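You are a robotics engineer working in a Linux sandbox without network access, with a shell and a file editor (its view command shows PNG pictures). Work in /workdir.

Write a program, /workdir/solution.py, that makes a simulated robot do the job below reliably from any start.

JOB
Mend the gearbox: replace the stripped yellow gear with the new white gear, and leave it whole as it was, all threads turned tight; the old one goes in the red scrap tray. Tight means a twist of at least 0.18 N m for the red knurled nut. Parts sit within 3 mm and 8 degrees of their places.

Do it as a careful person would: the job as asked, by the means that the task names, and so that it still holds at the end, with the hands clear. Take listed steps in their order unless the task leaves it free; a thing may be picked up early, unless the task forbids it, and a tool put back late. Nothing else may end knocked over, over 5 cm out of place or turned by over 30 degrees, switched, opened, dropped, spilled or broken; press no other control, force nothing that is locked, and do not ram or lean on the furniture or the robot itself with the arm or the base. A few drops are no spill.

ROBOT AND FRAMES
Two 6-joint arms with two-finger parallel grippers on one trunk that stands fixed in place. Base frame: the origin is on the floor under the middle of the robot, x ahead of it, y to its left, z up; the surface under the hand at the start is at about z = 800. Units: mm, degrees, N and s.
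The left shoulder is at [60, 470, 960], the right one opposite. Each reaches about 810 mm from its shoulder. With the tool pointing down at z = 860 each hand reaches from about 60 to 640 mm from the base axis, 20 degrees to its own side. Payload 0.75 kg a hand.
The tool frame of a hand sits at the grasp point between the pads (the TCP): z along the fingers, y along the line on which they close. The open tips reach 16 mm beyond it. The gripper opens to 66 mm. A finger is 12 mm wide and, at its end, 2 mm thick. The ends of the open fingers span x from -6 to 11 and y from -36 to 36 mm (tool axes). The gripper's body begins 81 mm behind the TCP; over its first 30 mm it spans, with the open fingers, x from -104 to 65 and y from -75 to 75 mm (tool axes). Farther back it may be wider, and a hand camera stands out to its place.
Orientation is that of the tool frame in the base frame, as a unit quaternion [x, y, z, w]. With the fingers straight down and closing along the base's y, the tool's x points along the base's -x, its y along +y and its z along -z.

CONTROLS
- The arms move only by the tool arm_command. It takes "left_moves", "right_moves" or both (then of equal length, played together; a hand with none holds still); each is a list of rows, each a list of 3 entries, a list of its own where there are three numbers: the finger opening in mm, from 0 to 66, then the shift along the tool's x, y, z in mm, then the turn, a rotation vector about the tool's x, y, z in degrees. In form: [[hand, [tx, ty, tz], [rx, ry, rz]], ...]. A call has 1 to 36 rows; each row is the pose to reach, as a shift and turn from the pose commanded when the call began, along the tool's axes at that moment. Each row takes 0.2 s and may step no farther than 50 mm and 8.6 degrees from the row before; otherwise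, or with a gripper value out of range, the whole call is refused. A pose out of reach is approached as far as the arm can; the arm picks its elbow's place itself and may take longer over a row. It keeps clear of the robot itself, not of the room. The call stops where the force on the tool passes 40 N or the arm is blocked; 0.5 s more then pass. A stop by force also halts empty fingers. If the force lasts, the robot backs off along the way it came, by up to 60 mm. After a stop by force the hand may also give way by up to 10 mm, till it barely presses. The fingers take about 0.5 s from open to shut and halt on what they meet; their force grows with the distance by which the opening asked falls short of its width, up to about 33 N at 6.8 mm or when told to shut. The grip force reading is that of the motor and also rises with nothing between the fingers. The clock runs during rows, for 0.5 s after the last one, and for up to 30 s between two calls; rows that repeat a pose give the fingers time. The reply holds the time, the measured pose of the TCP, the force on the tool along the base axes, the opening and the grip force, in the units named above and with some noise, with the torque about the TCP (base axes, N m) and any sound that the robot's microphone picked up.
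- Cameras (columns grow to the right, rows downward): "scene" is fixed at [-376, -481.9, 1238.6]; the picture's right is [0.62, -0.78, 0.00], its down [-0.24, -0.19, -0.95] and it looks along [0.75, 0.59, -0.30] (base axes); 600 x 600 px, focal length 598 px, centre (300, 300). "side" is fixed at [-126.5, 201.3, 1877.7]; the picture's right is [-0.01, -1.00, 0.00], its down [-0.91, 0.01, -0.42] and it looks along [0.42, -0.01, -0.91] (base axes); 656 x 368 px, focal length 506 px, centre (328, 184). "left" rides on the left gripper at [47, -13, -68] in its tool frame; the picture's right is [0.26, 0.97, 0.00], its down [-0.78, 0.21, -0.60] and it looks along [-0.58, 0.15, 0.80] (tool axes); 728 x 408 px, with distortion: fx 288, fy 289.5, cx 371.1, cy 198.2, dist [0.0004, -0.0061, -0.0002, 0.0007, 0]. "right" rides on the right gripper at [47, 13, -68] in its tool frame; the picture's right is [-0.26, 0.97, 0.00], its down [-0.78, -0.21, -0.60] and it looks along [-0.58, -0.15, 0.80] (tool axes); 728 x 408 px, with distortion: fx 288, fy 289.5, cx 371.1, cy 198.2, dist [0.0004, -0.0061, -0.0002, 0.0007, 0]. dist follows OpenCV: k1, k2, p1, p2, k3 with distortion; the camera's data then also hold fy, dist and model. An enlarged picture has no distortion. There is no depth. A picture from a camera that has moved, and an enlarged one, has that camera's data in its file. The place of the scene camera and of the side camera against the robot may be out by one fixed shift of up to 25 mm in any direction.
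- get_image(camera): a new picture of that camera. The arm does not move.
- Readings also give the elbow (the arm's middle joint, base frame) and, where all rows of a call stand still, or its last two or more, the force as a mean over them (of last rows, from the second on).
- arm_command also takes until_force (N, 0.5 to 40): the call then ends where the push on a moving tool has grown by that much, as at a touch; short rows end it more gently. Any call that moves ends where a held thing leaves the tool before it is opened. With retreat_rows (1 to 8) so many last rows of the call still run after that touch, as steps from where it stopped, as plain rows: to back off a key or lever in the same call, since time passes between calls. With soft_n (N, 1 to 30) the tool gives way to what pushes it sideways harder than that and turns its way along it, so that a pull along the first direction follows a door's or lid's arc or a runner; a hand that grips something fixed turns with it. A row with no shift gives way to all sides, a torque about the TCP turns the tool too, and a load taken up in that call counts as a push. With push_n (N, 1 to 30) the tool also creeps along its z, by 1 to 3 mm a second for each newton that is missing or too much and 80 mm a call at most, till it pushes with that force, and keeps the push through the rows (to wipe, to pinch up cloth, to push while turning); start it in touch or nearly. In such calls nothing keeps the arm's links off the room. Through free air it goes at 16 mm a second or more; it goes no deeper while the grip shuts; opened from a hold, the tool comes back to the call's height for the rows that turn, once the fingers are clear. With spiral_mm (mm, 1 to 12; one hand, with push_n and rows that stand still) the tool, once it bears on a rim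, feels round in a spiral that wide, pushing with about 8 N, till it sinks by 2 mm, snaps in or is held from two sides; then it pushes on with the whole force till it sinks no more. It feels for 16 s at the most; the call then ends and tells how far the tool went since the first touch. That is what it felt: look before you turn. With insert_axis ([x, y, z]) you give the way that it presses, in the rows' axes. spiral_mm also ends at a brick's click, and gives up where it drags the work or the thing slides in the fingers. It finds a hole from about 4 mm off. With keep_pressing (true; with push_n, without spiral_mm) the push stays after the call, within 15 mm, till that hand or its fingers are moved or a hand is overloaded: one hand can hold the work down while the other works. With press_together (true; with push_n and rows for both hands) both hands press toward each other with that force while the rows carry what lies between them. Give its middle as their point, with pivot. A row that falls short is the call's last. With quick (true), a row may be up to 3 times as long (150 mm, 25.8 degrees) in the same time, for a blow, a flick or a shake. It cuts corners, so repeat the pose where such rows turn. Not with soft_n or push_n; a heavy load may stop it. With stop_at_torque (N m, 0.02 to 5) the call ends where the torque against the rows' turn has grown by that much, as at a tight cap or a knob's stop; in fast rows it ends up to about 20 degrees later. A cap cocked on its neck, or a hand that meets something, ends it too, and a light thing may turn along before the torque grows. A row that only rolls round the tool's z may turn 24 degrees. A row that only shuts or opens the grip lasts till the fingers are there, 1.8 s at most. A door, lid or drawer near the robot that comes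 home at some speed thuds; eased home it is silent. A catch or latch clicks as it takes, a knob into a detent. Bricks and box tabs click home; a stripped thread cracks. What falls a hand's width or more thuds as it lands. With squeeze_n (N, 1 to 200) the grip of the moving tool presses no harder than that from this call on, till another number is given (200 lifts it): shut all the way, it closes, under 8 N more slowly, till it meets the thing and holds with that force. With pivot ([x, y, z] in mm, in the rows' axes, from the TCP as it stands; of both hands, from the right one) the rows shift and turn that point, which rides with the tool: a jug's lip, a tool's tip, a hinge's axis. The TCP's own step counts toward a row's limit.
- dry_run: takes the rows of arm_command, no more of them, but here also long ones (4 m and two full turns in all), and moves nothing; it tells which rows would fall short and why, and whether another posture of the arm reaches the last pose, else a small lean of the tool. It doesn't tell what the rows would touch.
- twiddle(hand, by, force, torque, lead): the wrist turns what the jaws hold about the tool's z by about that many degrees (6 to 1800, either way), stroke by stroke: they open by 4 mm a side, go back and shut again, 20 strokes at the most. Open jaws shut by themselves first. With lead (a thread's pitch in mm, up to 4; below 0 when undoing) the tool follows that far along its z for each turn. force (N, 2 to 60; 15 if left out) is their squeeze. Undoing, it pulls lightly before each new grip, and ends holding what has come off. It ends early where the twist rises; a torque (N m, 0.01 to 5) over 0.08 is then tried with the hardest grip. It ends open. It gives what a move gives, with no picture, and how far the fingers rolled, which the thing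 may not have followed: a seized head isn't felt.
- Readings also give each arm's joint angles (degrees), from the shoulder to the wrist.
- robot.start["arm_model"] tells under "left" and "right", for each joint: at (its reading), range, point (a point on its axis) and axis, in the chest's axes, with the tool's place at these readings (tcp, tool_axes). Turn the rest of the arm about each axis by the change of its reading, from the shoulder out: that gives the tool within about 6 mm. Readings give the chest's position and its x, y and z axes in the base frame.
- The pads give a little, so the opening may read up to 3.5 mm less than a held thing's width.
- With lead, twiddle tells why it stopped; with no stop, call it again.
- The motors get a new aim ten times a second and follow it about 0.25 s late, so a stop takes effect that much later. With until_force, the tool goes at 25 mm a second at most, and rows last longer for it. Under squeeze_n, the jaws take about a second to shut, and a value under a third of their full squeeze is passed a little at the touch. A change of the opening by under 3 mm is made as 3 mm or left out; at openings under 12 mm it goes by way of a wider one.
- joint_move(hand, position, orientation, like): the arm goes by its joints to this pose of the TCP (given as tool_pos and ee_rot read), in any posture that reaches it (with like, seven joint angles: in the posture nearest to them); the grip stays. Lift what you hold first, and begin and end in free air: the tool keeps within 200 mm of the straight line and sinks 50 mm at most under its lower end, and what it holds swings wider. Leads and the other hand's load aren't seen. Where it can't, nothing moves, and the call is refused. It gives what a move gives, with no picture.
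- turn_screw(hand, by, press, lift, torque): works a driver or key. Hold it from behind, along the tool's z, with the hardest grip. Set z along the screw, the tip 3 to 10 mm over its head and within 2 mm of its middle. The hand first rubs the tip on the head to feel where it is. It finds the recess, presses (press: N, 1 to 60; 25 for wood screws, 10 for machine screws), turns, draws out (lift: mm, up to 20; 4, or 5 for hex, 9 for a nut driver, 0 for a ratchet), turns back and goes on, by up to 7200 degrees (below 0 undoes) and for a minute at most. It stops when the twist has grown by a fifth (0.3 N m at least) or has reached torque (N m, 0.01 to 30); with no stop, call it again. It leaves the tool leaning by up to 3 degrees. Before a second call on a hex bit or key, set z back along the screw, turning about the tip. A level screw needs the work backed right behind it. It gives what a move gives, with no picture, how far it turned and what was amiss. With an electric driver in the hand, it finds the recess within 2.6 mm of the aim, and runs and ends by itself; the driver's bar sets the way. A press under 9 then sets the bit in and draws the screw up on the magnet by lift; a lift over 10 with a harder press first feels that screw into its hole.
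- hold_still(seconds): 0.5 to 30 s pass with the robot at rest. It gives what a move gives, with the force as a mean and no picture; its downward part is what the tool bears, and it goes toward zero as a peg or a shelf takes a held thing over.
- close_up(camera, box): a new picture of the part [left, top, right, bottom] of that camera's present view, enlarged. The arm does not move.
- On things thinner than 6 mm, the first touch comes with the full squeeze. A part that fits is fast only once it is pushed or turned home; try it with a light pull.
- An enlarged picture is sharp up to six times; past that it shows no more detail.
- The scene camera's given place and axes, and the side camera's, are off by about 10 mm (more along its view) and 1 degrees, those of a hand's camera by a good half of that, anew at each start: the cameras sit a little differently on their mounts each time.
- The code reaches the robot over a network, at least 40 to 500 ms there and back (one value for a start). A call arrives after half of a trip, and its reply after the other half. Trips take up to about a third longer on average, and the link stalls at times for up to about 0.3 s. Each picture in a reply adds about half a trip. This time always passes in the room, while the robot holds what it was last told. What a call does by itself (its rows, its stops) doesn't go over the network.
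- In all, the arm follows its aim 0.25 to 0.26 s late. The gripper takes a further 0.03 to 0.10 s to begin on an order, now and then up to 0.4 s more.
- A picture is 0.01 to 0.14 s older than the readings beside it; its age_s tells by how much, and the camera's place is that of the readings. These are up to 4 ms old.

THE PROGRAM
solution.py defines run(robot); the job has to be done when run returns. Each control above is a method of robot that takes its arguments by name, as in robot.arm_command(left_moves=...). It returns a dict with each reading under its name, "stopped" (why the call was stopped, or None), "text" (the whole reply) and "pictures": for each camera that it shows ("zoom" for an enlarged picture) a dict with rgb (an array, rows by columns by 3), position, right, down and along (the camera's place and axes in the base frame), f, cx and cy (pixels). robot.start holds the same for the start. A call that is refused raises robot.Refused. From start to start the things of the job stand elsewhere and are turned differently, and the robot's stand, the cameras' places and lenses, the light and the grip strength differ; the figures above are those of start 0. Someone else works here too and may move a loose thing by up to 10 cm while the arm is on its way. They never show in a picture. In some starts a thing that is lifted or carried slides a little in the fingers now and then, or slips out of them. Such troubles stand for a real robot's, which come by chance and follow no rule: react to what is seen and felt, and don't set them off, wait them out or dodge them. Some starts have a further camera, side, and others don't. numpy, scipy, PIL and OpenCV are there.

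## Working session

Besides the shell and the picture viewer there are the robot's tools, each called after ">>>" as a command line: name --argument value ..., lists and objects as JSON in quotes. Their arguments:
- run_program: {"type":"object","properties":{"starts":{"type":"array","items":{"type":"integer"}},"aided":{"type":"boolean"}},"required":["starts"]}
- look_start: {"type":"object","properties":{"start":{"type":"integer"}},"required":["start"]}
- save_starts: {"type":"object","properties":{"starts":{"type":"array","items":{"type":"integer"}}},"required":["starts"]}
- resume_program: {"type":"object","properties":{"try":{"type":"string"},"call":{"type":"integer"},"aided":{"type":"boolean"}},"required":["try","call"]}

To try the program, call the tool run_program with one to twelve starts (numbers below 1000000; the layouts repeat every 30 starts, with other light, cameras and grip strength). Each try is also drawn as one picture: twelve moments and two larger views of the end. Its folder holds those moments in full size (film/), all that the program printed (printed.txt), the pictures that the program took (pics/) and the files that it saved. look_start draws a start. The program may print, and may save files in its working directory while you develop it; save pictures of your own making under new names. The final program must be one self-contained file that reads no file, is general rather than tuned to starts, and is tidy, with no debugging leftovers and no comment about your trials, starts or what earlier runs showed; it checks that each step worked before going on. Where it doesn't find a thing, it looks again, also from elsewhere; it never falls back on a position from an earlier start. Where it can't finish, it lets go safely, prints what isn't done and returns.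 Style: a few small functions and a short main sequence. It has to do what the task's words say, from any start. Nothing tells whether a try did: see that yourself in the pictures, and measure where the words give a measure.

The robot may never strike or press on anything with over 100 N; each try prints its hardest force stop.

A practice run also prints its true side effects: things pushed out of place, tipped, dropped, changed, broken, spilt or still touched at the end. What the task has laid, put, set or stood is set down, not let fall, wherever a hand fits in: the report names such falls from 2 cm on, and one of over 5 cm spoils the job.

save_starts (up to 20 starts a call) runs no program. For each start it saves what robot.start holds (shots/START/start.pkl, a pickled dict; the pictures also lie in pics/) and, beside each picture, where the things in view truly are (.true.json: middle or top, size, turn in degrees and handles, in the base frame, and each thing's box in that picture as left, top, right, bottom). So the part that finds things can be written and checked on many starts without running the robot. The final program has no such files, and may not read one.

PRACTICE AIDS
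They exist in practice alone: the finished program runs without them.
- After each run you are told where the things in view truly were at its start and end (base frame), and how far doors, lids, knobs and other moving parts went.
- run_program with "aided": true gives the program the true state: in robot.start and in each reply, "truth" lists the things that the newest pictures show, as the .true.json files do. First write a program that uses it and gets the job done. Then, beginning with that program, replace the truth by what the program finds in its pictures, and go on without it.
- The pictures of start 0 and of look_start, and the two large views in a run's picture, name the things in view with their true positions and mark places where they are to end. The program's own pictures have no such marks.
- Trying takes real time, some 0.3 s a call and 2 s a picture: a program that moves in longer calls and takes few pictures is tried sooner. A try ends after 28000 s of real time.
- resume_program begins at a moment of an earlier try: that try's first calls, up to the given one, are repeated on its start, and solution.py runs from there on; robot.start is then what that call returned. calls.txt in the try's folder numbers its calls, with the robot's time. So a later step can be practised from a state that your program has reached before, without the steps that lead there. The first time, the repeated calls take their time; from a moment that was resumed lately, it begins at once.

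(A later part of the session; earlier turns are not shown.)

```bash
cd /workdir; ls runs/004_start0 runs/004_start0/pics; head -75 runs/004_start0/printed.txt | cut -c1-170
```

```text
runs/004_start0:
calls.txt
film
film.png
log.pkl
pics
printed.txt
solution.py

runs/004_start0/pics:
000_left.json
000_left.png
000_right.json
000_right.png
000_scene.json
000_scene.png
000_side.json
000_side.png
090_right.json
090_right.png
   2.2 [392. -71. 960.] [-3.1 -0.7  0.1] [-0.1  0.2  0.5] [50.4, 34.1, 0.0, 58.8, 0.2, 87.3, 61.9] [-7.2, -7.9, -2.7] None
t: 2.2
left_tool_pos: [331.6, 123.0, 1031.5]
left_ee_rot: [0.003, 1.0, 0.008, -0.006]
left_wrist_force: [1.6, -1.5, 3.1]
left_moment: [0.06, 0.02, -0.02]
left_grip_width: 66.0
left_gripper_force: 0.2
left_joint angles: [52.0, 17.0, 0.0, 72.7, 0.0, 91.4, 51.6]
left_elbow: [149.0, 356.0, 1229.9]
right_tool_pos: [388.9, -71.7, 960.1]
right_ee_rot: [0.1, 0.995, -0.001, -0.002]
right_wrist_force: [-7.2, -7.9, -2.7]
right_moment: [0.04, -0.11, 0.06]
right_grip_width: 66.0
right_gripper_force: 0.1
right_joint angles: [50.4, 34.1, 0.0, 58.8, 0.2, 87.3, 61.9]
right_elbow: [199.1, -302.0, 1174.9]
right joints allow a turn about the tool's z of: [110.0, -230.0]
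chest position: [-0.2, 0.1, 960.0]
chest axes: [[1.0, 0.0, 0.0], [0.0, 1.0, 0.0], [0.0, 0.0, 1.0]] []
   3.2 [392. -71. 960.] [-3.  -0.5  0.2] [-0.1  0.2  0.4] [50.4, 34.2, 0.0, 58.7, 0.2, 87.4, 61.9] [-7.7, -8.9, -2.4] None
   4.3 [393.5 -71.  960. ] [-2.6  0.2  0.2] [-0.1  0.2  0.3] [50.3, 34.6, 0.0, 57.9, 0.2, 87.7, 61.9] [-7.7, -8.2, -2.5] None
   5.3 [395. -71. 960.] [-3.2  0.3  0.1] [-0.1  0.2  0.2] [50.2, 34.8, 0.0, 57.6, 0.2, 87.8, 61.9] [-8.1, -8.6, -3.3] None
   6.3 [396.5 -71.  960. ] [-3.6  0.6  0.1] [-0.1  0.2  0.1] [50.1, 35.0, 0.0, 57.2, 0.2, 88.0, 61.9] [-7.5, -8.4, -2.4] None
   7.3 [398. -71. 960.] [-2.6  0.5  0.2] [-0.1  0.2 -0. ] [49.9, 35.4, 0.0, 56.5, 0.2, 88.3, 61.9] [-7.7, -7.2, -2.4] None
   8.3 [399.5 -71.  960. ] [-2.3  0.5 -0.3] [-0.1  0.4 -0. ] [49.7, 35.8, 0.0, 56.0, 0.2, 88.5, 61.7] [-7.9, -9.6, -2.1] None
   9.4 [401. -71. 960.] [-2.8  0.6  0.2] [-0.1  0.4 -0. ] [49.7, 36.0, 0.0, 55.5, 0.2, 88.7, 61.7] [-7.8, -8.5, -2.9] None
  10.4 [402.5 -71.  960. ] [-2.5  0.4  1.1] [-0.1  0.2 -0.1] [49.5, 36.2, 0.0, 55.0, 0.2, 89.0, 61.5] [-8.8, -8.5, -2.6] None
  11.4 [404. -71. 960.] [-2.5  1.2  0.7] [-0.1  0.4 -0.1] [49.4, 36.6, 0.0, 54.3, 0.2, 89.3, 61.5] [-8.5, -8.9, -2.8] None
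  12.4 [402.5 -71.  960. ] [-0.8  1.2  0.7] [-0.1  0.4 -0.1] [49.4, 36.6, 0.0, 54.2, 0.2, 89.3, 61.5] [-0.6, -1.7, 0.2] None
  13.5 [401. -71. 960.] [1.  1.6 0.6] [ 0.1  0.2 -0.1] [49.4, 36.6, 0.0, 54.2, 0.2, 89.2, 61.5] [2.8, 2.8, 1.6] None
  14.5 [399.5 -71.  960. ] [ 2.1  1.1 -1.7] [-0.1  0.4 -0.1] [49.4, 36.7, 0.0, 54.7, 0.2, 88.9, 61.5] [6.1, 6.0, 2.3] None
  15.5 [398. -71. 960.] [ 2.8  0.2 -4.3] [-0.2  0.5 -0.1] [49.4, 36.6, 0.0, 55.2, 0.2, 88.6, 61.5] [5.8, 7.0, 1.5] None
  16.5 [396.5 -71.  960. ] [ 3.1 -0.8 -7.9] [-0.6  0.8 -0.2] [49.5, 36.6, 0.0, 55.9, 0.2, 88.3, 61.6] [8.6, 8.5, 1.5] None
  17.6 [395. -71. 960.] [ 3.2 -0.6 -8.5] [-0.6  0.8 -0.2] [49.6, 36.5, 0.0, 56.2, 0.3, 88.2, 61.7] [9.8, 9.4, 2.1] None
  18.6 [393.5 -71.  960. ] [ 3.2  0.1 -8.6] [-0.6  0.8 -0.1] [49.8, 36.4, 0.0, 56.5, 0.3, 88.1, 61.9] [9.6, 10.6, 1.6] None
  19.6 [392. -71. 960.] [ 3.   0.7 -8. ] [-0.5  0.7 -0.1] [49.9, 36.2, 0.0, 56.7, 0.3, 88.0, 62.0] [8.0, 9.0, 1.8] None
  20.6 [392.  -69.5 960. ] [ 2.1 -0.2 -7.8] [-0.5  0.7 -0.1] [50.1, 36.2, 0.0, 56.8, 0.3, 88.0, 62.1] [7.0, 7.0, 1.3] None
  21.6 [392. -68. 960.] [ 1.8 -1.5 -6.2] [-0.5  0.7 -0.1] [50.1, 36.1, 0.0, 56.5, 0.3, 88.4, 62.2] [-2.1, -5.0, -3.4] None
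  22.7 [392.  -66.5 960. ] [ 1.2 -1.1 -3.7] [-0.4  0.6 -0.1] [50.3, 36.1, 0.0, 56.0, 0.3, 88.5, 62.4] [-4.2, -6.8, -1.9] None
  23.7 [392. -65. 960.] [ 1.8 -1.9 -1. ] [-0.1  0.5 -0.2] [50.3, 36.1, 0.0, 55.5, 0.3, 88.8, 62.4] [-5.6, -8.3, -2.4] None
  24.7 [392.  -63.5 960. ] [ 2.4 -2.3  1. ] [ 0.   0.3 -0.2] [50.3, 36.2, 0.0, 55.0, 0.3, 89.0, 62.4] [-6.5, -10.3, -3.1] None
  25.8 [392. -62. 960.] [ 2.2 -2.   1. ] [ 0.   0.3 -0.2] [50.4, 36.6, 0.0, 54.4, 0.3, 89.3, 62.6] [-7.3, -10.4, -2.4] None
  26.8 [392.  -60.5 960. ] [ 2.2 -1.9  0.6] [ 0.   0.3 -0.2] [50.6, 37.0, 0.0, 53.7, 0.3, 89.5, 62.7] [-6.4, -10.3, -2.9] None
  27.8 [392. -59. 960.] [ 2.2 -1.6  1.1] [ 0.   0.3 -0.2] [50.7, 37.3, 0.0, 53.0, 0.3, 89.9, 62.9] [-5.1, -6.4, -0.7] None
  28.8 [392.  -60.5 960. ] [2.6 0.6 1.2] [ 0.1  0.2 -0.2] [50.7, 37.3, 0.0, 53.0, 0.3, 89.7, 62.9] [3.4, 2.9, 1.7] None
  29.8 [392. -62. 960.] [ 1.4  1.  -2.4] [-0.1  0.5 -0.2] [50.7, 37.3, 0.0, 53.7, 0.3, 89.4, 62.9] [5.1, 7.0, 2.0] None
  30.9 [392.  -63.5 960. ] [ 0.9  1.7 -6.2] [-0.4  0.6 -0.2] [50.7, 37.3, 0.0, 54.4, 0.3, 89.0, 62.9] [7.8, 8.3, 1.3] None
  31.9 [392. -65. 960.] [ 0.7  2.9 -6.6] [-0.4  0.6 -0.2] [50.7, 37.3, 0.0, 54.5, 0.3, 89.0, 62.9] [6.4, 9.2, 1.1] None
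  32.9 [392.  -66.5 960. ] [-0.4  3.  -9.1] [-0.6  0.9 -0.2] [50.7, 37.1, 0.0, 55.3, 0.3, 88.6, 62.8] [7.3, 10.3, 1.7] None
  33.9 [392. -68. 960.] [-0.7  3.  -8.7] [-0.6  0.8 -0.1] [50.6, 36.7, 0.0, 56.0, 0.3, 88.3, 62.7] [8.9, 10.2, 1.6] None
  35.0 [392.  -69.5 960. ] [-0.8  3.2 -9. ] [-0.6  0.8 -0.1] [50.5, 36.4, 0.0, 56.5, 0.3, 88.1, 62.6] [6.3, 9.6, 0.4] None
  36.0 [392. -71. 960.] [-0.7  3.6 -8.2] [-0.6  0.9 -0.1] [50.5, 36.2, 0.0, 56.8, 0.3, 88.1, 62.5] [8.0, 10.7, 1.9] None
  37.0 [392.  -71.  961.5] [-1.3  3.  -9.5] [-0.7  0.9 -0.1] [50.4, 36.1, 0.0, 56.8, 0.3, 88.2, 62.5] [3.4, 4.9, -1.5] None
  38.0 [392. -71. 963.] [-1.4  2.5 -9.8] [-0.7  0.9 -0.1] [50.4, 36.0, 0.0, 56.8, 0.3, 88.3, 62.5] [4.4, 7.1, -0.8] None
  39.0 [392.  -71.  964.5] [ -2.    1.9 -10.8] [-0.9  1.  -0.1] [50.4, 36.0, 0.0, 56.8, 0.3, 88.6, 62.5] [0.8, 3.3, -2.4] None
  40.1 [392. -71. 966.] [ -2.2   1.6 -11.9] [-1.   1.1 -0.1] [50.4, 35.9, 0.0, 56.8, 0.3, 88.8, 62.5] [1.0, 2.0, -3.6] None
  41.1 [392.  -71.  967.5] [ -2.1   1.5 -11.3] [-1.   1.1 -0.1] [50.4, 35.9, 0.0, 56.4, 0.3, 89.2, 62.5] [-1.1, -0.8, -3.0] None
  42.1 [392. -71. 969.] [ -2.2   1.4 -11.7] [-1.   1.1 -0.1] [50.4, 35.9, 0.0, 56.2, 0.3, 89.4, 62.5] [-1.4, -1.5, -3.9] None
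  43.1 [392.  -71.  970.5] [ -2.5   0.7 -12.7] [-1.1  1.3 -0.1] [50.4, 35.9, 0.0, 56.2, 0.3, 89.6, 62.5] [0.9, 1.7, -3.4] None
  44.2 [392. -71. 972.] [ -2.5   0.6 -13.2] [-1.1  1.3 -0.1] [50.4, 35.8, 0.0, 56.0, 0.3, 89.8, 62.5] [-1.7, 0.5, -3.4] None
  45.2 [392.  -71.  970.5] [ -2.3   0.8 -11.4] [-1.   1.1 -0.1] [50.4, 35.8, 0.0, 56.0, 0.3, 89.7, 62.5] [2.9, 4.9, -1.9] None
  46.2 [392. -71. 969.] [-1.3  2.  -9. ] [-0.6  0.9 -0.1] [50.4, 35.7, 0.0, 56.0, 0.3, 89.3, 62.4] [6.8, 9.8, 0.7] None
  47.2 [392.  -71.  967.5] [-1.1  2.2 -7.4] [-0.6  0.8 -0.1] [50.4, 35.7, 0.0, 56.0, 0.3, 89.2, 62.4] [6.3, 8.5, 0.7] None
  48.2 [392. -71. 966.] [-0.8  2.4 -5.9] [-0.5  0.7 -0.1] [50.4, 35.7, 0.0, 56.1, 0.3, 89.1, 62.4] [6.3, 8.2, 1.5] None
  49.3 [392.  -71.  964.5] [-0.3  2.8 -5.2] [-0.3  0.6 -0.1] [50.4, 35.7, 0.0, 56.2, 0.3, 88.7, 62.4] [6.4, 8.6, 1.1] None
  50.3 [392. -71. 963.] [-0.7  2.3 -6.5] [-0.4  0.6 -0.1] [50.4, 35.6, 0.0, 56.8, 0.3, 88.3, 62.4] [5.8, 8.4, 1.5] None
  51.3 [392.  -71.  961.5] [-0.3  2.6 -5. ] [-0.3  0.6 -0.1] [50.3, 35.6, 0.0, 56.8, 0.3, 88.1, 62.4] [5.7, 7.9, 1.2] None
  52.3 [392. -71. 960.] [-0.2  2.7 -3.5] [-0.2  0.5 -0.1] [50.3, 35.6, 0.0, 56.8, 0.3, 88.0, 62.4] [4.4, 6.0, 1.8] None
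  53.5 [392. -71. 960.] [-0.6  3.8 -8.5] [-0.7  0.5 -0.1] [50.3, 35.4, 0.0, 58.2, 0.7, 86.5, 62.2] [3.8, 5.6, -0.3] None
  54.5 [392. -71. 960.] [-0.7  3.8 -8.7] [-0.9  0.7  0.3] [50.1, 34.9, 0.0, 59.1, 1.3, 85.5, 61.7] [7.6, 10.9, 1.3] None
  55.5 [392. -71. 960.] [-0.4  3.4 -8.7] [-0.7  0.7  0.1] [49.7, 34.1, 0.0, 60.6, 2.0, 84.0, 61.4] [4.6, 7.0, -0.2] None
  56.5 [392. -71. 960.] [-1.  4. -9.] [-0.8  0.7  0.3] [49.6, 33.6, 0.0, 61.5, 2.7, 83.0, 61.0] [7.0, 9.4, 0.4] None
  57.6 [392. -71. 960.] [-0.9  0.1 -6.1] [-0.8  0.8  0.3] [49.5, 33.6, 0.0, 60.9, 2.0, 84.4, 61.0] [-2.7, -3.0, -2.7] None
```

```bash
cd /workdir; cat > dev/kin.py <<'EOF'
import numpy as np
from scipy.spatial.transform import Rotation as Rot
IDX=[0,1,3,4,5,6]
class Kin:
    def __init__(s,m):
        s.at=np.array(m['at'])[IDX]; s.pt=np.array(m['point'])[IDX]+[0,0,960]; s.ax=np.array(m['axis'])[IDX]
        s.ax/=np.linalg.norm(s.ax,axis=1)[:,None]
        s.p=np.array(m['tcp'])+[0,0,960]; s.R=Rot.from_matrix(np.array(m['tool_axes']).T).as_matrix()
    def fk(s,q):
        R=np.eye(3); t=np.zeros(3); A=[];P=[]
        for a,p,d in zip(s.ax,s.pt,q-s.at):
            A.append(R@a);P.append(R@p+t)
            Q=Rot.from_rotvec(a*d,degrees=True).as_matrix()
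            t=t+R@(p-Q@p); R=R@Q
        p=R@s.p+t
        J=np.array([np.r_[np.cross(a,p-c)*np.pi/180,a] for a,c in zip(A,P)]).T
        return p,R@s.R,J
    def ik(s,p,R,q):
        q=np.array(q,float)
        for _ in range(20):
            p0,R0,J=s.fk(q)
            q+=np.linalg.solve(J,np.r_[p-p0,Rot.from_matrix(R@R0.T).as_rotvec(degrees=True)])
        return q
EOF
python3 -c "
import sys; sys.path.insert(0,'dev')
from kin import *
import pickle
np.set_printoptions(suppress=True,linewidth=200)
d=pickle.load(open('shots/0/start.pkl','rb'));K=Kin(d['arm_model']['right'])
L=pickle.load(open('runs/004_start0/log.pkl','rb'))
Q=[];C=[]
for l in L:
    r=l['r'];q=np.array(r['right_joint angles'])[IDX]
    p,R,J=K.fk(q); Rm=Rot.from_quat(r['right_ee_rot']).as_matrix()
    qm=K.ik(np.array(r['right_tool_pos']),Rm,q); qc=K.ik(l['ap'],l['aR'],q)
    Q.append(qm);C.append(qc)
    if len(Q)%8==0: print((p-r['right_tool_pos']).round(1),(qm-q).round(2),(qc-qm).round(2))
Q=np.array(Q);C=np.array(C)
import cv2
im=np.full((900,1500,3),255,np.uint8)
for j in range(6):
    lo=min(Q[:,j].min(),C[:,j].min());hi=max(Q[:,j].max(),C[:,j].max())
    for A,c in ((Q,(0,0,255)),(C,(255,0,0))):
        P=np.c_[(j%2)*750+20+np.arange(len(A))*9.5,(j//2)*300+280-(A[:,j]-lo)/(hi-lo)*260].astype(int)
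        cv2.polylines(im,[P],False,c,1)
        for p in P: cv2.circle(im,tuple(map(int,p)),2,c,-1)
    cv2.putText(im,'j%d range %.2f'%(j,hi-lo),((j%2)*750+20,(j//2)*300+20),0,.6,(0,0,0))
    print(j,np.percentile((C-Q)[:,j],[0,10,50,90,100]).round(2))
cv2.imwrite('view/a.png',im)
"

```

```text
[ 0.1  0.3 -0.1] [-0.03  0.04 -0.08  0.06  0.16 -0.03] [-0.19  0.1  -0.13 -0.22 -0.25 -0.24]
[-0.   0.4  0.4] [-0.    0.    0.08 -0.07  0.01  0.02] [ 0.38 -1.39  0.8  -0.18 -0.37  0.21]
[ 0.1 -0.4 -0.6] [ 0.03 -0.02 -0.08  0.03  0.02 -0.05] [ 0.43 -0.13  0.42 -0.29 -0.48  0.26]
[ 0.1 -0.  -0.2] [ 0.04 -0.03  0.01 -0.06 -0.   -0.06] [-0.19 -1.47  0.89 -0.2  -0.38 -0.25]
[ 0.2 -0.1  0.2] [ 0.03  0.04 -0.04 -0.03  0.06 -0.06] [-0.2  -1.4   0.19 -0.23 -0.31 -0.25]
[-0.3  0.3  0.5] [-0.03  0.02  0.05 -0.03 -0.05 -0.03] [-0.14 -1.05  0.57 -0.22 -0.23 -0.19]
[ 0.5 -0.2 -0.3] [ 0.02 -0.03  0.    0.09  0.03  0.03] [ 0.22 -0.3   0.48 -0.25 -0.68  0.16]
[-0.3 -0.2  0.2] [-0.03  0.08 -0.11  0.06  0.02 -0.03] [ 0.28 -1.3   1.34 -0.19 -0.9   0.2 ]
[ 0.  -0.1 -0.3] [ 0.03 -0.02 -0.03 -0.05  0.01  0.06] [ 0.1  -1.37  0.78  0.09 -0.73  0.23]
0 [-0.37 -0.24 -0.08  0.37  0.47]
1 [-1.78 -1.55 -1.18  0.12  0.45]
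2 [-0.75 -0.12  0.64  1.18  1.43]
3 [-0.47 -0.29 -0.22  0.01  0.13]
4 [-0.9  -0.7  -0.43 -0.16  0.08]
5 [-0.56 -0.27 -0.11  0.26  0.42]
```

View /workdir/view/a.png

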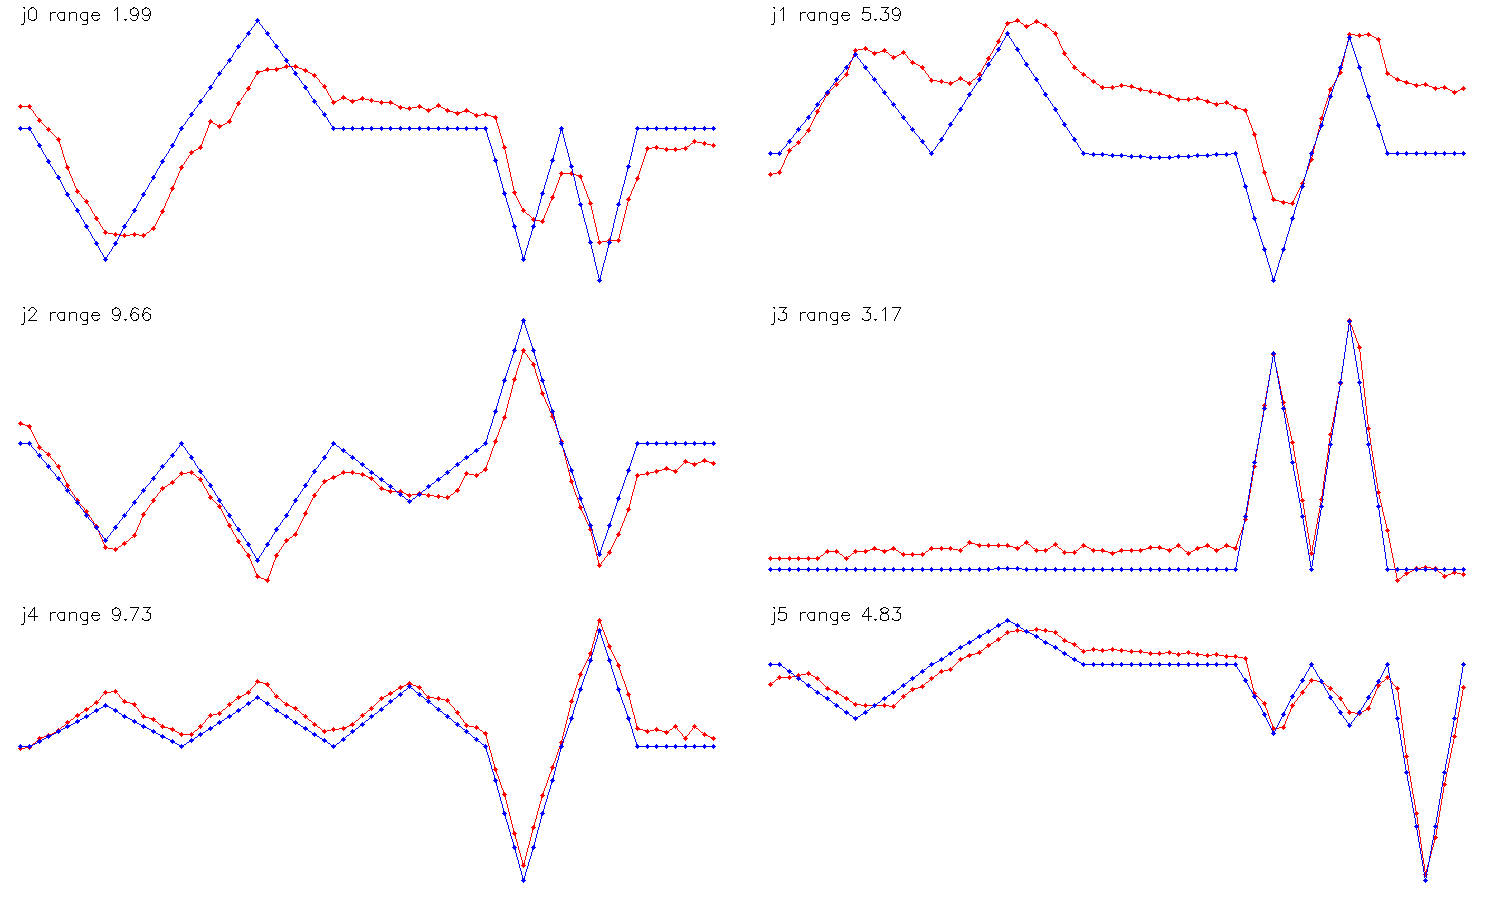

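View /workdir/runs/004_start0/pics/090_right.png

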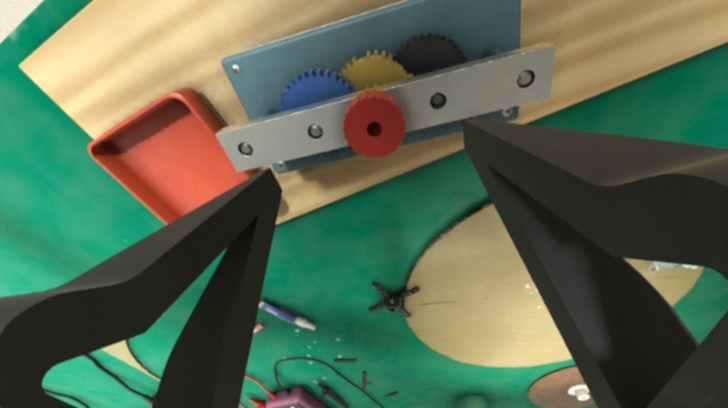

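```bash
cd /workdir; cat > solution.py <<'EOF'
import numpy as np, pickle
from scipy.spatial.transform import Rotation as Rot
def down(yaw,lean=0): return Rot.from_euler('z',yaw,degrees=True).as_matrix()@Rot.from_euler('y',-lean,degrees=True).as_matrix()@np.diag([-1.,1,-1])
class Arm:
    def __init__(s,robot,side):
        s.robot,s.side=robot,side; s.read(robot.start); s.open=66
        s.ap,s.aR=s.p.copy(),s.R.copy()
    def read(s,r):
        s.p=np.array(r[s.side+'_tool_pos']); s.R=Rot.from_quat(r[s.side+'_ee_rot']).as_matrix(); s.r=r
    def aim(s,p,R,hold=4,step=25,**k):
        p=np.array(p,float)
        d=s.aR.T@(p-s.ap); w=Rot.from_matrix(s.aR.T@R).as_rotvec(degrees=True)
        n=int(max(1,np.ceil(np.linalg.norm(d)/step),np.ceil(np.linalg.norm(w)/6)))
        rows=[[s.open,list(d*(i+1)/n),list(w*(i+1)/n)] for i in range(n)]
        rows+=[rows[-1]]*hold
        r=s.robot.arm_command(**{s.side+'_moves':rows},**k); s.read(r); s.ap,s.aR=np.array(p,float),R
        print('%6.1f'%r['t'],s.ap.round(1),(s.p-s.ap).round(1),r[s.side+'_joint angles'],r[s.side+'_grip_width'],r['stopped'])
        return r
    def shoot(s,pts=(),zoom=2.5):
        c=s.robot.get_image(camera=s.side)['pictures'][s.side]
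        for X in pts:
            d=np.array(X)-c['position']; z=d@c['along']
            u,v=c['cx']+c['f']*(d@c['right'])/z,c['cy']+c['f']*(d@c['down'])/z
            w,h=728/zoom,408/zoom
            l,t=np.clip(u-w/2,0,728-w),np.clip(v-h/2,0,408-h)
            s.robot.close_up(camera=s.side,box=[int(l),int(t),int(l+w),int(t+h)])
def run(robot):
    a=Arm(robot,'right'); b=Arm(robot,'left')
    b.aim([316,196,900],down(0)); b.shoot([[316,196,820]],5)
    b.aim([326,196,860],down(0)); b.shoot([[316,196,820]],3)
    b.aim([290,196,860],down(0,35)); b.shoot([[316,196,820]],3)
    b.aim([290,250,1000],down(0))
    for o in (45,22,0):
        b.open=o; b.aim([290,250,1000],down(0)); b.shoot()
    H=np.array([392,-71,870.]); u=np.array([0.208,0.978,0])
    a.aim([380,-71,990],down(-12)); a.shoot([H],2)
    a.aim([400,-71,945],down(-12)); a.shoot([H-45*u,H+45*u],2)
    a.aim([392,-71,945],down(78)); a.shoot([H],1.5)
    a.aim([382,-120,945],down(78)); a.shoot([H],1.5)
    a.aim([330,-58,960],down(-12,20)); a.shoot([H],2)
    a.aim([330,-58,885],down(-12,45)); a.shoot([H-45*u,H,H+45*u],3)
    a.aim([330,-58,960],down(-12,20))
    a.aim([390,-239,940],down(0)); a.shoot([[390,-239,820]],2)
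    for o in (45,22,0):
        a.open=o; a.aim([390,-239,940],down(0)); a.shoot()
EOF
```

```text
(no output)
```

>>> run_program --starts '[0]'

```text
start 0: the program ran to its end; ended at 50 s after 47 calls; force stops 0; side effects: none; picture: runs/005_start0/film.png
truly, at the start (base frame, mm): gearbox housing middle [392.0, -71.0, 854.0], turned -102.0 degrees; black gear middle [398.0, -41.0, 853.0], turned -102.0 degrees; white gear middle [316.0, 196.0, 818.0], turned 83.0 degrees; blue gear middle [386.0, -100.0, 871.0], turned -102.0 degrees; bridge bar middle [392.0, -71.0, 886.0], turned -102.0 degrees; red knurled nut middle [392.0, -71.0, 898.0], turned -102.0 degrees; stripped yellow gear middle [392.0, -71.0, 862.0], turned -102.0 degrees; scrap top [390.0, -239.0, 813.0], turned -90.0 degrees; plywood work board middle [372.0, 1.0, 804.0], turned -90.0 degrees; red scrap tray middle [390.0, -239.0, 820.0], turned -90.0 degrees; blue motor shaft middle [640.0, 114.0, 835.0], turned to 0.0 degrees (shut 0.0, open 360.0); blue turntable motor middle [657.0, 127.0, 817.0], turned 38.0 degrees; big cardboard offcut middle [595.0, 319.0, 802.0], turned -88.0 degrees; super glue tube middle [599.0, -298.0, 805.0], turned 118.0 degrees; black cross connector middle [628.0, -162.0, 810.0], turned -74.0 degrees; super glue tube cap middle [626.0, -284.0, 806.0], turned 118.0 degrees
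truly, at the end (base frame, mm): gearbox housing middle [392.0, -71.0, 854.0], turned -102.0 degrees; black gear middle [398.0, -41.0, 853.0], turned -102.0 degrees; white gear middle [316.0, 196.0, 818.0], turned 83.0 degrees; blue gear middle [386.0, -100.0, 871.0], turned -102.0 degrees; bridge bar middle [392.0, -71.0, 886.0], turned -102.0 degrees; red knurled nut middle [392.0, -71.0, 898.0], turned -102.0 degrees; stripped yellow gear middle [392.0, -71.0, 862.0], turned -102.0 degrees; scrap top [390.0, -239.0, 813.0], turned -90.0 degrees; red scrap tray middle [390.0, -239.0, 820.0], turned -90.0 degrees; super glue tube middle [599.0, -298.0, 805.0], turned 118.0 degrees; super glue tube cap middle [626.0, -284.0, 806.0], turned 118.0 degrees; plywood work board middle [372.0, 1.0, 804.0], turned -90.0 degrees; black cross connector middle [628.0, -162.0, 810.0], turned -74.0 degrees; gearbox leaflet middle [371.0, 542.0, 933.0], turned -88.0 degrees; big cardboard offcut middle [595.0, 319.0, 802.0], turned -88.0 degrees; middle black plastic scrap middle [735.0, -288.0, 801.0], turned -115.0 degrees
truly, parts that move: blue motor shaft turns from 0 (shut) to 360 (open) degrees: 0 at the start, 0 to 0 on the way, 0 at the end
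   2.8 [316. 196. 900.] [-1.5 -3.1 -2.2] [47.4, 11.0, 0.0, 108.1, 0.1, 61.3, 47.3] 66.0 None
   5.0 [326. 196. 860.] [-0.2 -4.   4.1] [46.2, 15.1, 0.0, 109.5, 0.1, 54.8, 46.2] 66.0 None
   8.0 [290. 196. 860.] [ 0.8 -0.3 -0.2] [67.1, 8.0, 0.0, 130.8, -54.8, 40.5, 109.9] 66.0 None
  11.1 [ 290.  250. 1000.] [-2.9  0.6 -3.6] [43.8, -6.5, 0.0, 109.8, 0.3, 77.1, 43.6] 66.0 None
  13.0 [ 290.  250. 1000.] [-2.7  0.4 -2.2] [43.8, -6.6, 0.0, 109.5, 0.4, 77.4, 43.6] 45.1 None
  15.0 [ 290.  250. 1000.] [-2.2  0.7 -1.9] [43.8, -6.6, 0.0, 109.5, 0.2, 77.4, 43.6] 22.1 None
  17.0 [ 290.  250. 1000.] [-2.2  0.5 -1.7] [43.8, -6.6, 0.0, 109.4, 0.3, 77.4, 43.6] 0.0 None
  19.8 [380. -71. 990.] [ 1.8 -3.3 -0.1] [50.8, 32.4, 0.0, 56.1, 0.1, 91.9, 62.7] 66.0 None
  21.9 [400. -71. 945.] [-2.6  1.7  5.2] [49.8, 35.7, 0.0, 57.9, 0.2, 86.1, 61.6] 66.0 None
  26.9 [392. -71. 945.] [ 3.2 -0.6 -6.2] [49.9, 35.9, 0.0, 59.7, 0.1, 85.0, -27.5] 66.0 None
  29.3 [ 382. -120.  945.] [-0.3  2.4 -7.1] [47.5, 26.5, 0.0, 75.9, 0.1, 78.4, -30.4] 66.0 None
  34.3 [330. -58. 960.] [ 0.7 -1.5 -0.7] [64.4, 24.5, 0.0, 77.2, -20.2, 74.7, 81.0] 66.0 None
  37.0 [330. -58. 885.] [2.9 1.3 4.9] [73.1, 31.0, 0.0, 90.2, -51.0, 65.1, 111.0] 66.0 None
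  40.2 [330. -58. 960.] [ -1.8   1.  -10.2] [64.8, 25.6, 0.0, 77.3, -20.2, 74.4, 81.3] 66.0 None
  43.2 [ 390. -239.  940.] [ 0.1  2.5 -3.7] [35.2, 12.7, 0.0, 97.4, 0.2, 70.3, 35.1] 66.0 None
  45.4 [ 390. -239.  940.] [-0.1  2.3 -3.8] [35.2, 12.7, 0.0, 97.5, 0.2, 70.3, 35.1] 45.1 None
  47.4 [ 390. -239.  940.] [-0.3  2.1 -3.7] [35.2, 12.6, 0.0, 97.6, 0.2, 70.3, 35.1] 22.1 None
  49.4 [ 390. -239.  940.] [-0.9  1.8 -3.7] [35.2, 12.6, 0.0, 97.6, 0.2, 70.4, 35.0] 0.0 None
```

```bash
cd /workdir; ls runs/005_start0/pics/*.png | xargs -n1 basename | tr '\n' ' '; cat > dev/mont.py <<'EOF'
import sys,cv2,numpy as np,os
def mont(fs,cols,out='/workdir/view/a.png',w=728):
    ims=[]
    for f in fs:
        i=cv2.imread(f) if isinstance(f,str) else f
        i=cv2.resize(i,(w,int(w*408/728)) if i.shape[1]!=i.shape[0] else (w,w),interpolation=cv2.INTER_AREA if i.shape[1]>w else cv2.INTER_CUBIC)
        if isinstance(f,str): cv2.putText(i,os.path.basename(f)[:-4],(5,16),0,.5,(255,0,255),1)
        ims.append(i)
    h=max(i.shape[0] for i in ims)
    ims=[np.pad(i,((0,h-i.shape[0]),(0,0),(0,0))) for i in ims]
    while len(ims)%cols: ims.append(ims[0]*0)
    cv2.imwrite(out,np.vstack([np.hstack(ims[k:k+cols]) for k in range(0,len(ims),cols)]))
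if __name__=='__main__':
    mont(sys.argv[3:],int(sys.argv[1]),w=int(sys.argv[2]))
EOF
python3 dev/mont.py 4 480 $(ls runs/005_start0/pics/*.png | tail -n +5)
```

```text
000_left.png 000_right.png 000_scene.png 000_side.png 002_left.png 003_zoom.png 005_left.png 007_zoom.png 009_left.png 010_zoom.png 014_left.png 016_left.png 019_left.png 021_right.png 022_zoom.png 024_right.png 026_zoom.png 027_zoom.png 029_right.png 030_zoom.png 033_right.png 034_zoom.png 037_right.png 038_zoom.png 040_right.png 041_zoom.png 042_zoom.png 043_zoom.png 047_right.png 048_zoom.png 051_right.png 053_right.png 055_right.png 
```

View /workdir/view/a.png

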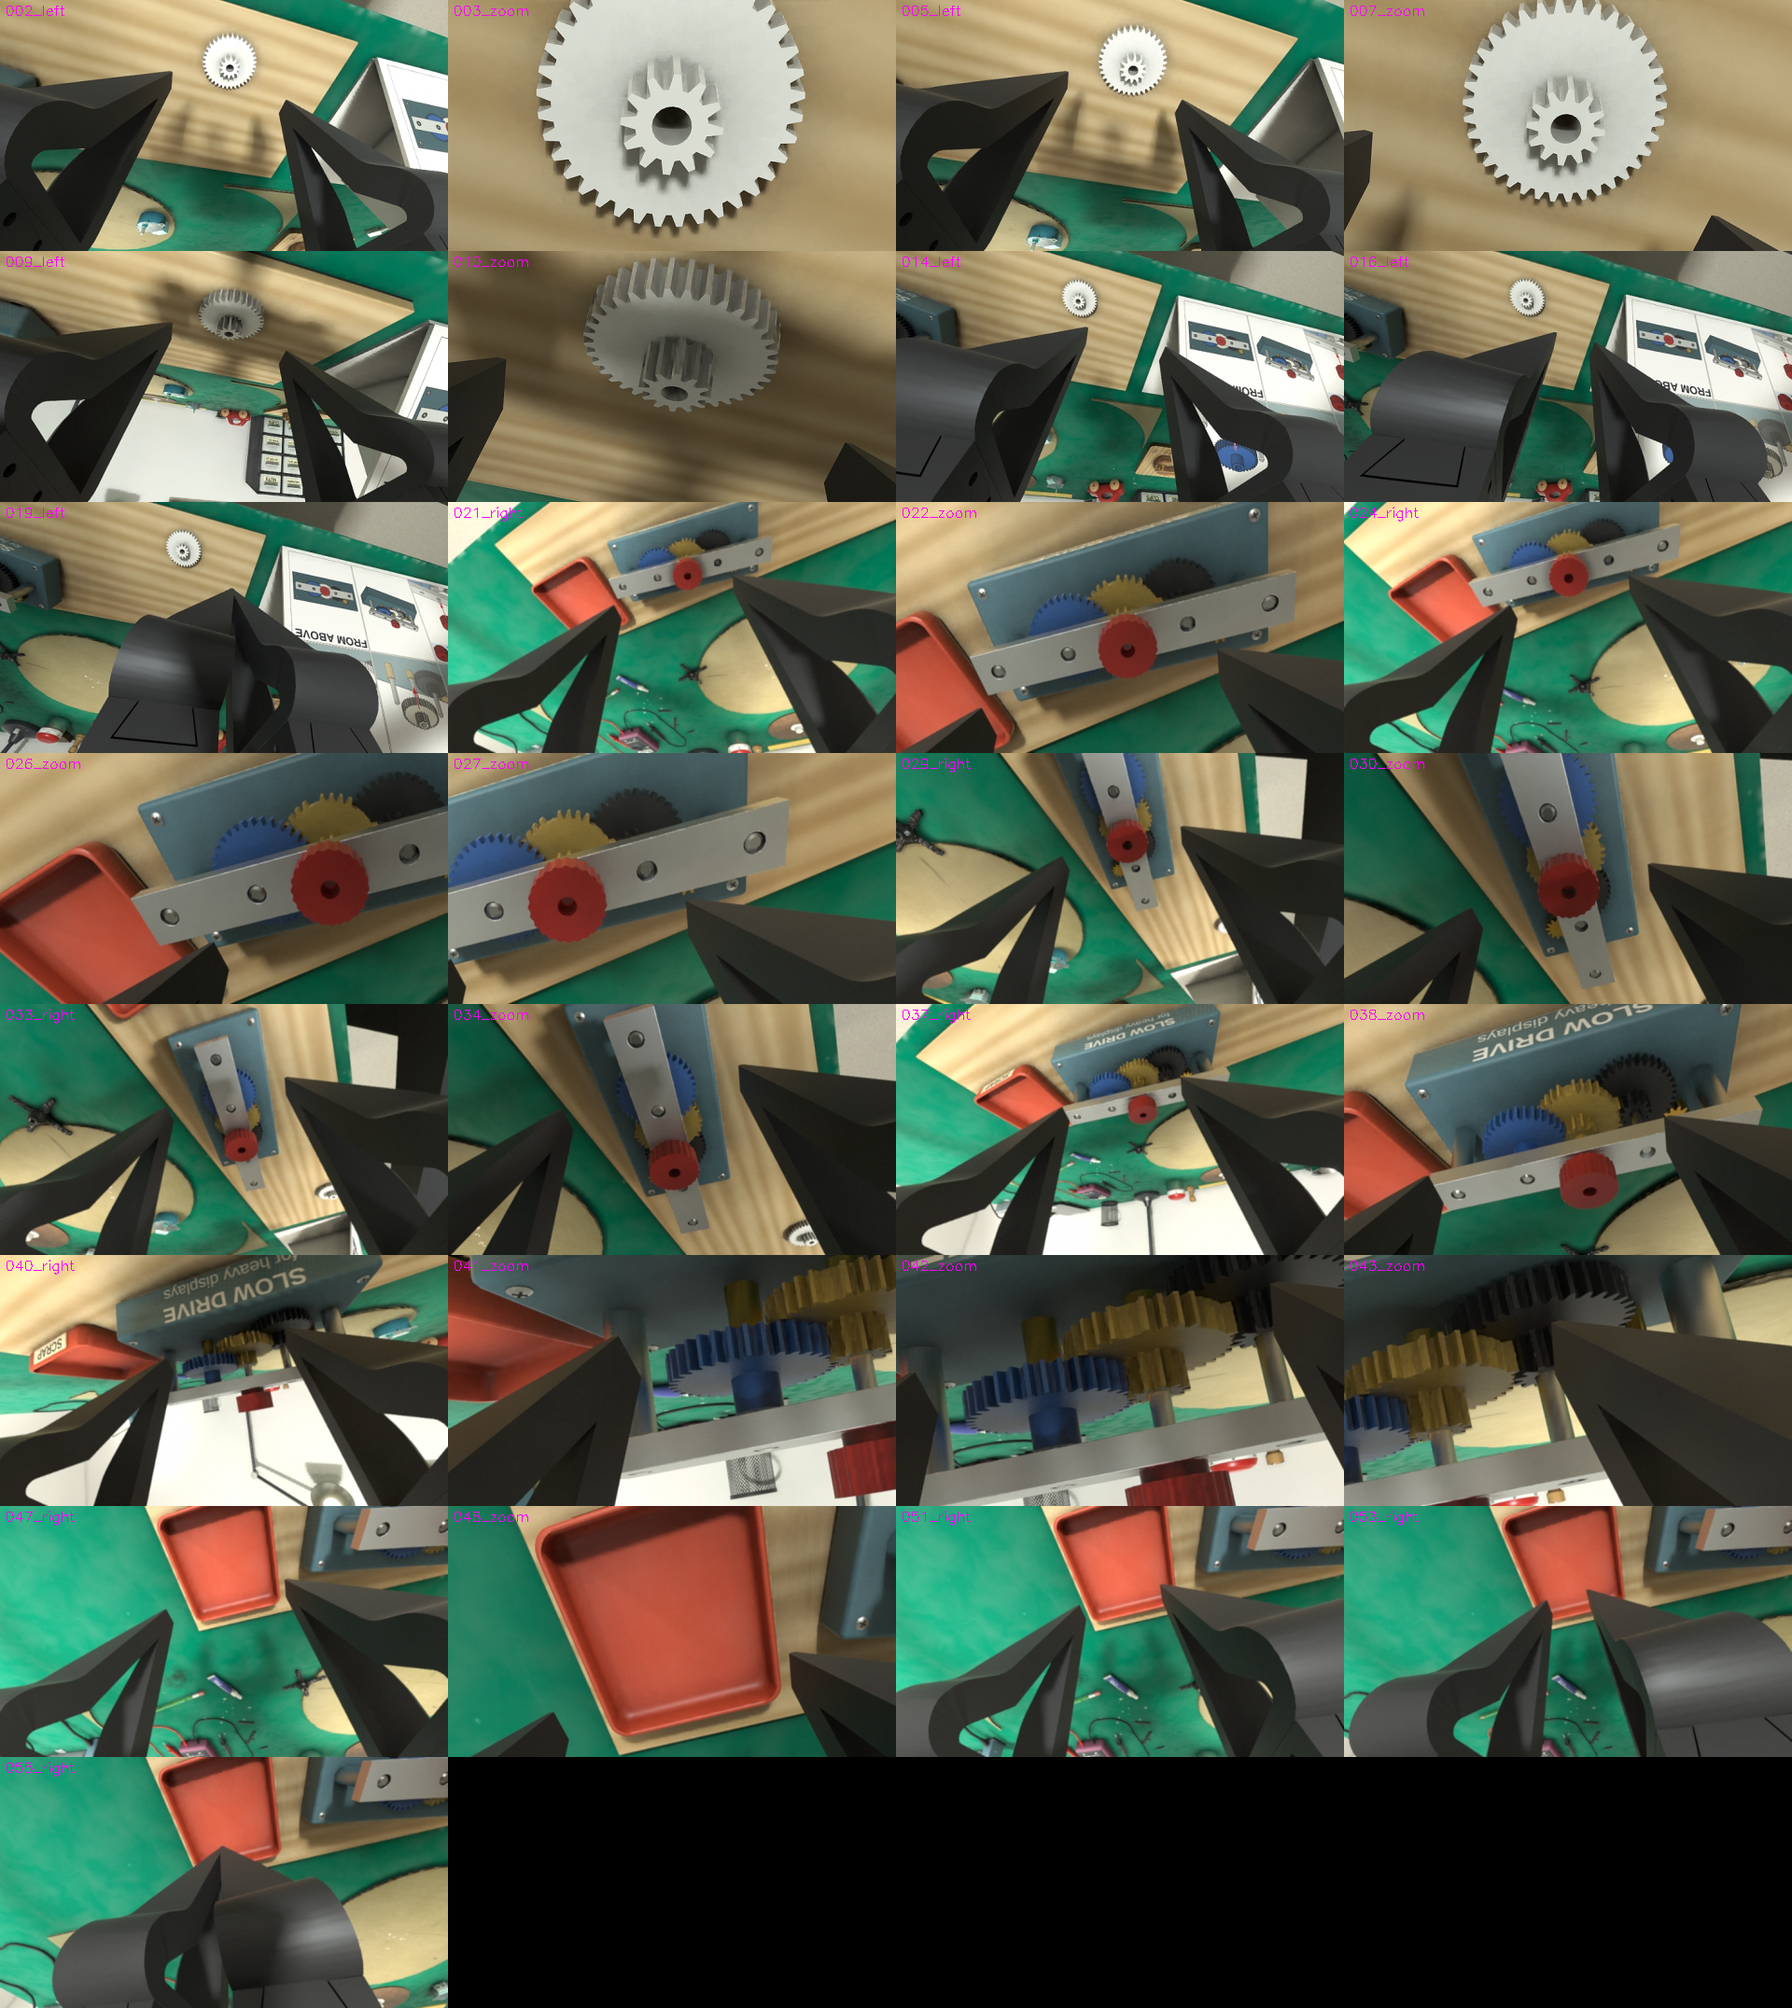

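```bash
cd /workdir; cat > dev/cam.py <<'EOF'
import numpy as np, cv2, json
from scipy.spatial.transform import Rotation as Rot
np.set_printoptions(suppress=True,linewidth=200,precision=2)
def load(f):
    c=json.load(open(f+'.json')); c['rgb']=cv2.imread(f+'.png')[...,::-1].copy(); return c
def T(R=np.eye(3),p=(0,0,0)):
    M=np.eye(4);M[:3,:3]=R;M[:3,3]=p;return M
def campose(c): return T(Rot.from_matrix(np.array([c['right'],c['down'],c['along']]).T).as_matrix(),c['position'])
def K(c): return np.array([[c['f'],0,c['cx']],[0,c.get('fy',c['f']),c['cy']],[0,0,1.]])
def proj(c,Xc):
    x,y=Xc[...,0]/Xc[...,2],Xc[...,1]/Xc[...,2]
    k1,k2,p1,p2,k3=c.get('dist',[0]*5); r=x*x+y*y; g=1+r*(k1+r*(k2+r*k3))
    x,y=x*g+2*p1*x*y+p2*(r+2*x*x),y*g+p1*(r+2*y*y)+2*p2*x*y
    return np.stack([c['f']*x+c['cx'],c.get('fy',c['f'])*y+c['cy']],-1)
def ap(M,X): return np.asarray(X)@M[:3,:3].T+M[:3,3]
def rectify(c,M,z,xr,yr,s=10):
    x,y=np.meshgrid(np.arange(xr[0],xr[1],1/s),np.arange(yr[1],yr[0],-1/s))
    uv=proj(c,ap(M,np.stack([x,y,x*0+z],-1))).astype(np.float32)-.5
    return cv2.remap(c['rgb'],uv[...,0],uv[...,1],cv2.INTER_CUBIC)[...,::-1].copy()
def grid(im,xr,yr,s,step=10):
    for x in np.arange(np.ceil(xr[0]/step)*step,xr[1],step):
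        u=int((x-xr[0])*s); cv2.line(im,(u,0),(u,im.shape[0]),(255,0,255),1); cv2.putText(im,'%d'%x,(u+2,12),0,.4,(255,255,0))
    for y in np.arange(np.ceil(yr[0]/step)*step,yr[1],step):
        v=int((yr[1]-y)*s); cv2.line(im,(0,v),(im.shape[1],v),(255,0,255),1); cv2.putText(im,'%d'%y,(2,v-2),0,.4,(255,255,0))
    return im
EOF
cat runs/005_start0/pics/005_left.json runs/005_start0/pics/007_zoom.json; echo; cat runs/005_start0/pics/021_right.json runs/005_start0/pics/022_zoom.json; echo
python3 -c "
import sys; sys.path.insert(0,'dev')
from cam import *
P='runs/005_start0/pics/'
a=cv2.resize(cv2.imread(P+'007_zoom.png'),None,fx=2,fy=2,interpolation=cv2.INTER_CUBIC)[:,300:1150]
b=cv2.resize(cv2.imread(P+'022_zoom.png'),None,fx=2,fy=2,interpolation=cv2.INTER_CUBIC)[:,100:1400]
cv2.imwrite('view/a.png',np.hstack([a,b])[:760])
# zoom alignment check
for f,z in (('005_left','007_zoom'),('021_right','022_zoom'),('002_left','003_zoom')):
    c=load(P+f);d=load(P+z)
    h,w=d['rgb'].shape[:2]
    u,v=np.meshgrid(np.arange(w),np.arange(h))
    for o in (0,.5):
        X=np.stack([(u+o-d['cx'])/d['f'],(v+o-d['cy'])/d['f'],u*0+1.],-1)
        uv=(proj(c,ap(np.linalg.inv(campose(c))@campose(d),X*100))-o).astype(np.float32)
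        A=cv2.remap(cv2.cvtColor(c['rgb'],cv2.COLOR_RGB2GRAY),uv[...,0],uv[...,1],cv2.INTER_CUBIC).astype(np.float32)
        B=cv2.GaussianBlur(cv2.cvtColor(d['rgb'],cv2.COLOR_RGB2GRAY).astype(np.float32),(0,0),2)
        W=np.eye(2,3,dtype=np.float32); cc,W=cv2.findTransformECC(A,B,W,cv2.MOTION_AFFINE)
        print(f,o,round(cc,3),W[:,:2].ravel().round(4).tolist(),W@[w/2,h/2,1]-[w/2,h/2])
"
```

```text
{"position": [277.6, 180.4, 930.9], "right": [-0.2583, 0.966, -0.009], "down": [0.7721, 0.212, 0.599], "along": [0.5805, 0.1478, -0.8007], "f": 288.0, "cx": 371.1, "cy": 198.2, "fy": 289.5, "dist": [0.0004, -0.0061, -0.0002, 0.0007, 0], "model": "radial", "age_s": 0.046}{"position": [277.6, 180.4, 930.9], "right": [-0.2583, 0.966, -0.0089], "down": [0.7722, 0.212, 0.599], "along": [0.5805, 0.1478, -0.8007], "f": 862.2, "cx": 318.1, "cy": 458.2, "age_s": 0.049}
{"position": [337.9, -51.7, 1059.0], "right": [0.4486, 0.8937, -0.0045], "down": [0.721, -0.3589, 0.5927], "along": [0.5282, -0.269, -0.8054], "f": 288.0, "cx": 371.1, "cy": 198.2, "fy": 289.5, "dist": [0.0004, -0.0061, -0.0002, 0.0007, 0], "model": "radial", "age_s": 0.025}{"position": [337.9, -51.7, 1059.0], "right": [0.4486, 0.8938, -0.0044], "down": [0.721, -0.359, 0.5927], "along": [0.5282, -0.269, -0.8054], "f": 573.8, "cx": 340.6, "cy": 395.7, "age_s": 0.038}
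005_left 0 0.989 [0.9994000196456909, 0.0, 0.0, 1.0012999773025513] [0.75 0.71]
005_left 0.5 0.989 [0.9994999766349792, 9.999999747378752e-05, 0.0, 1.0012999773025513] [-0.23 -0.27]
021_right 0 0.984 [0.9990000128746033, -0.0003000000142492354, 0.0010000000474974513, 0.9998999834060669] [0.39 0.51]
021_right 0.5 0.979 [0.9990000128746033, -0.00039999998989515007, 0.0010000000474974513, 1.0] [-0.1   0.01]
002_left 0 0.976 [0.9976999759674072, -0.0005000000237487257, 0.0006000000284984708, 1.0006999969482422] [1.6  1.15]
002_left 0.5 0.978 [0.9976999759674072, -0.0005000000237487257, 0.0006000000284984708, 1.0006999969482422] [-0.4  -0.84]
```

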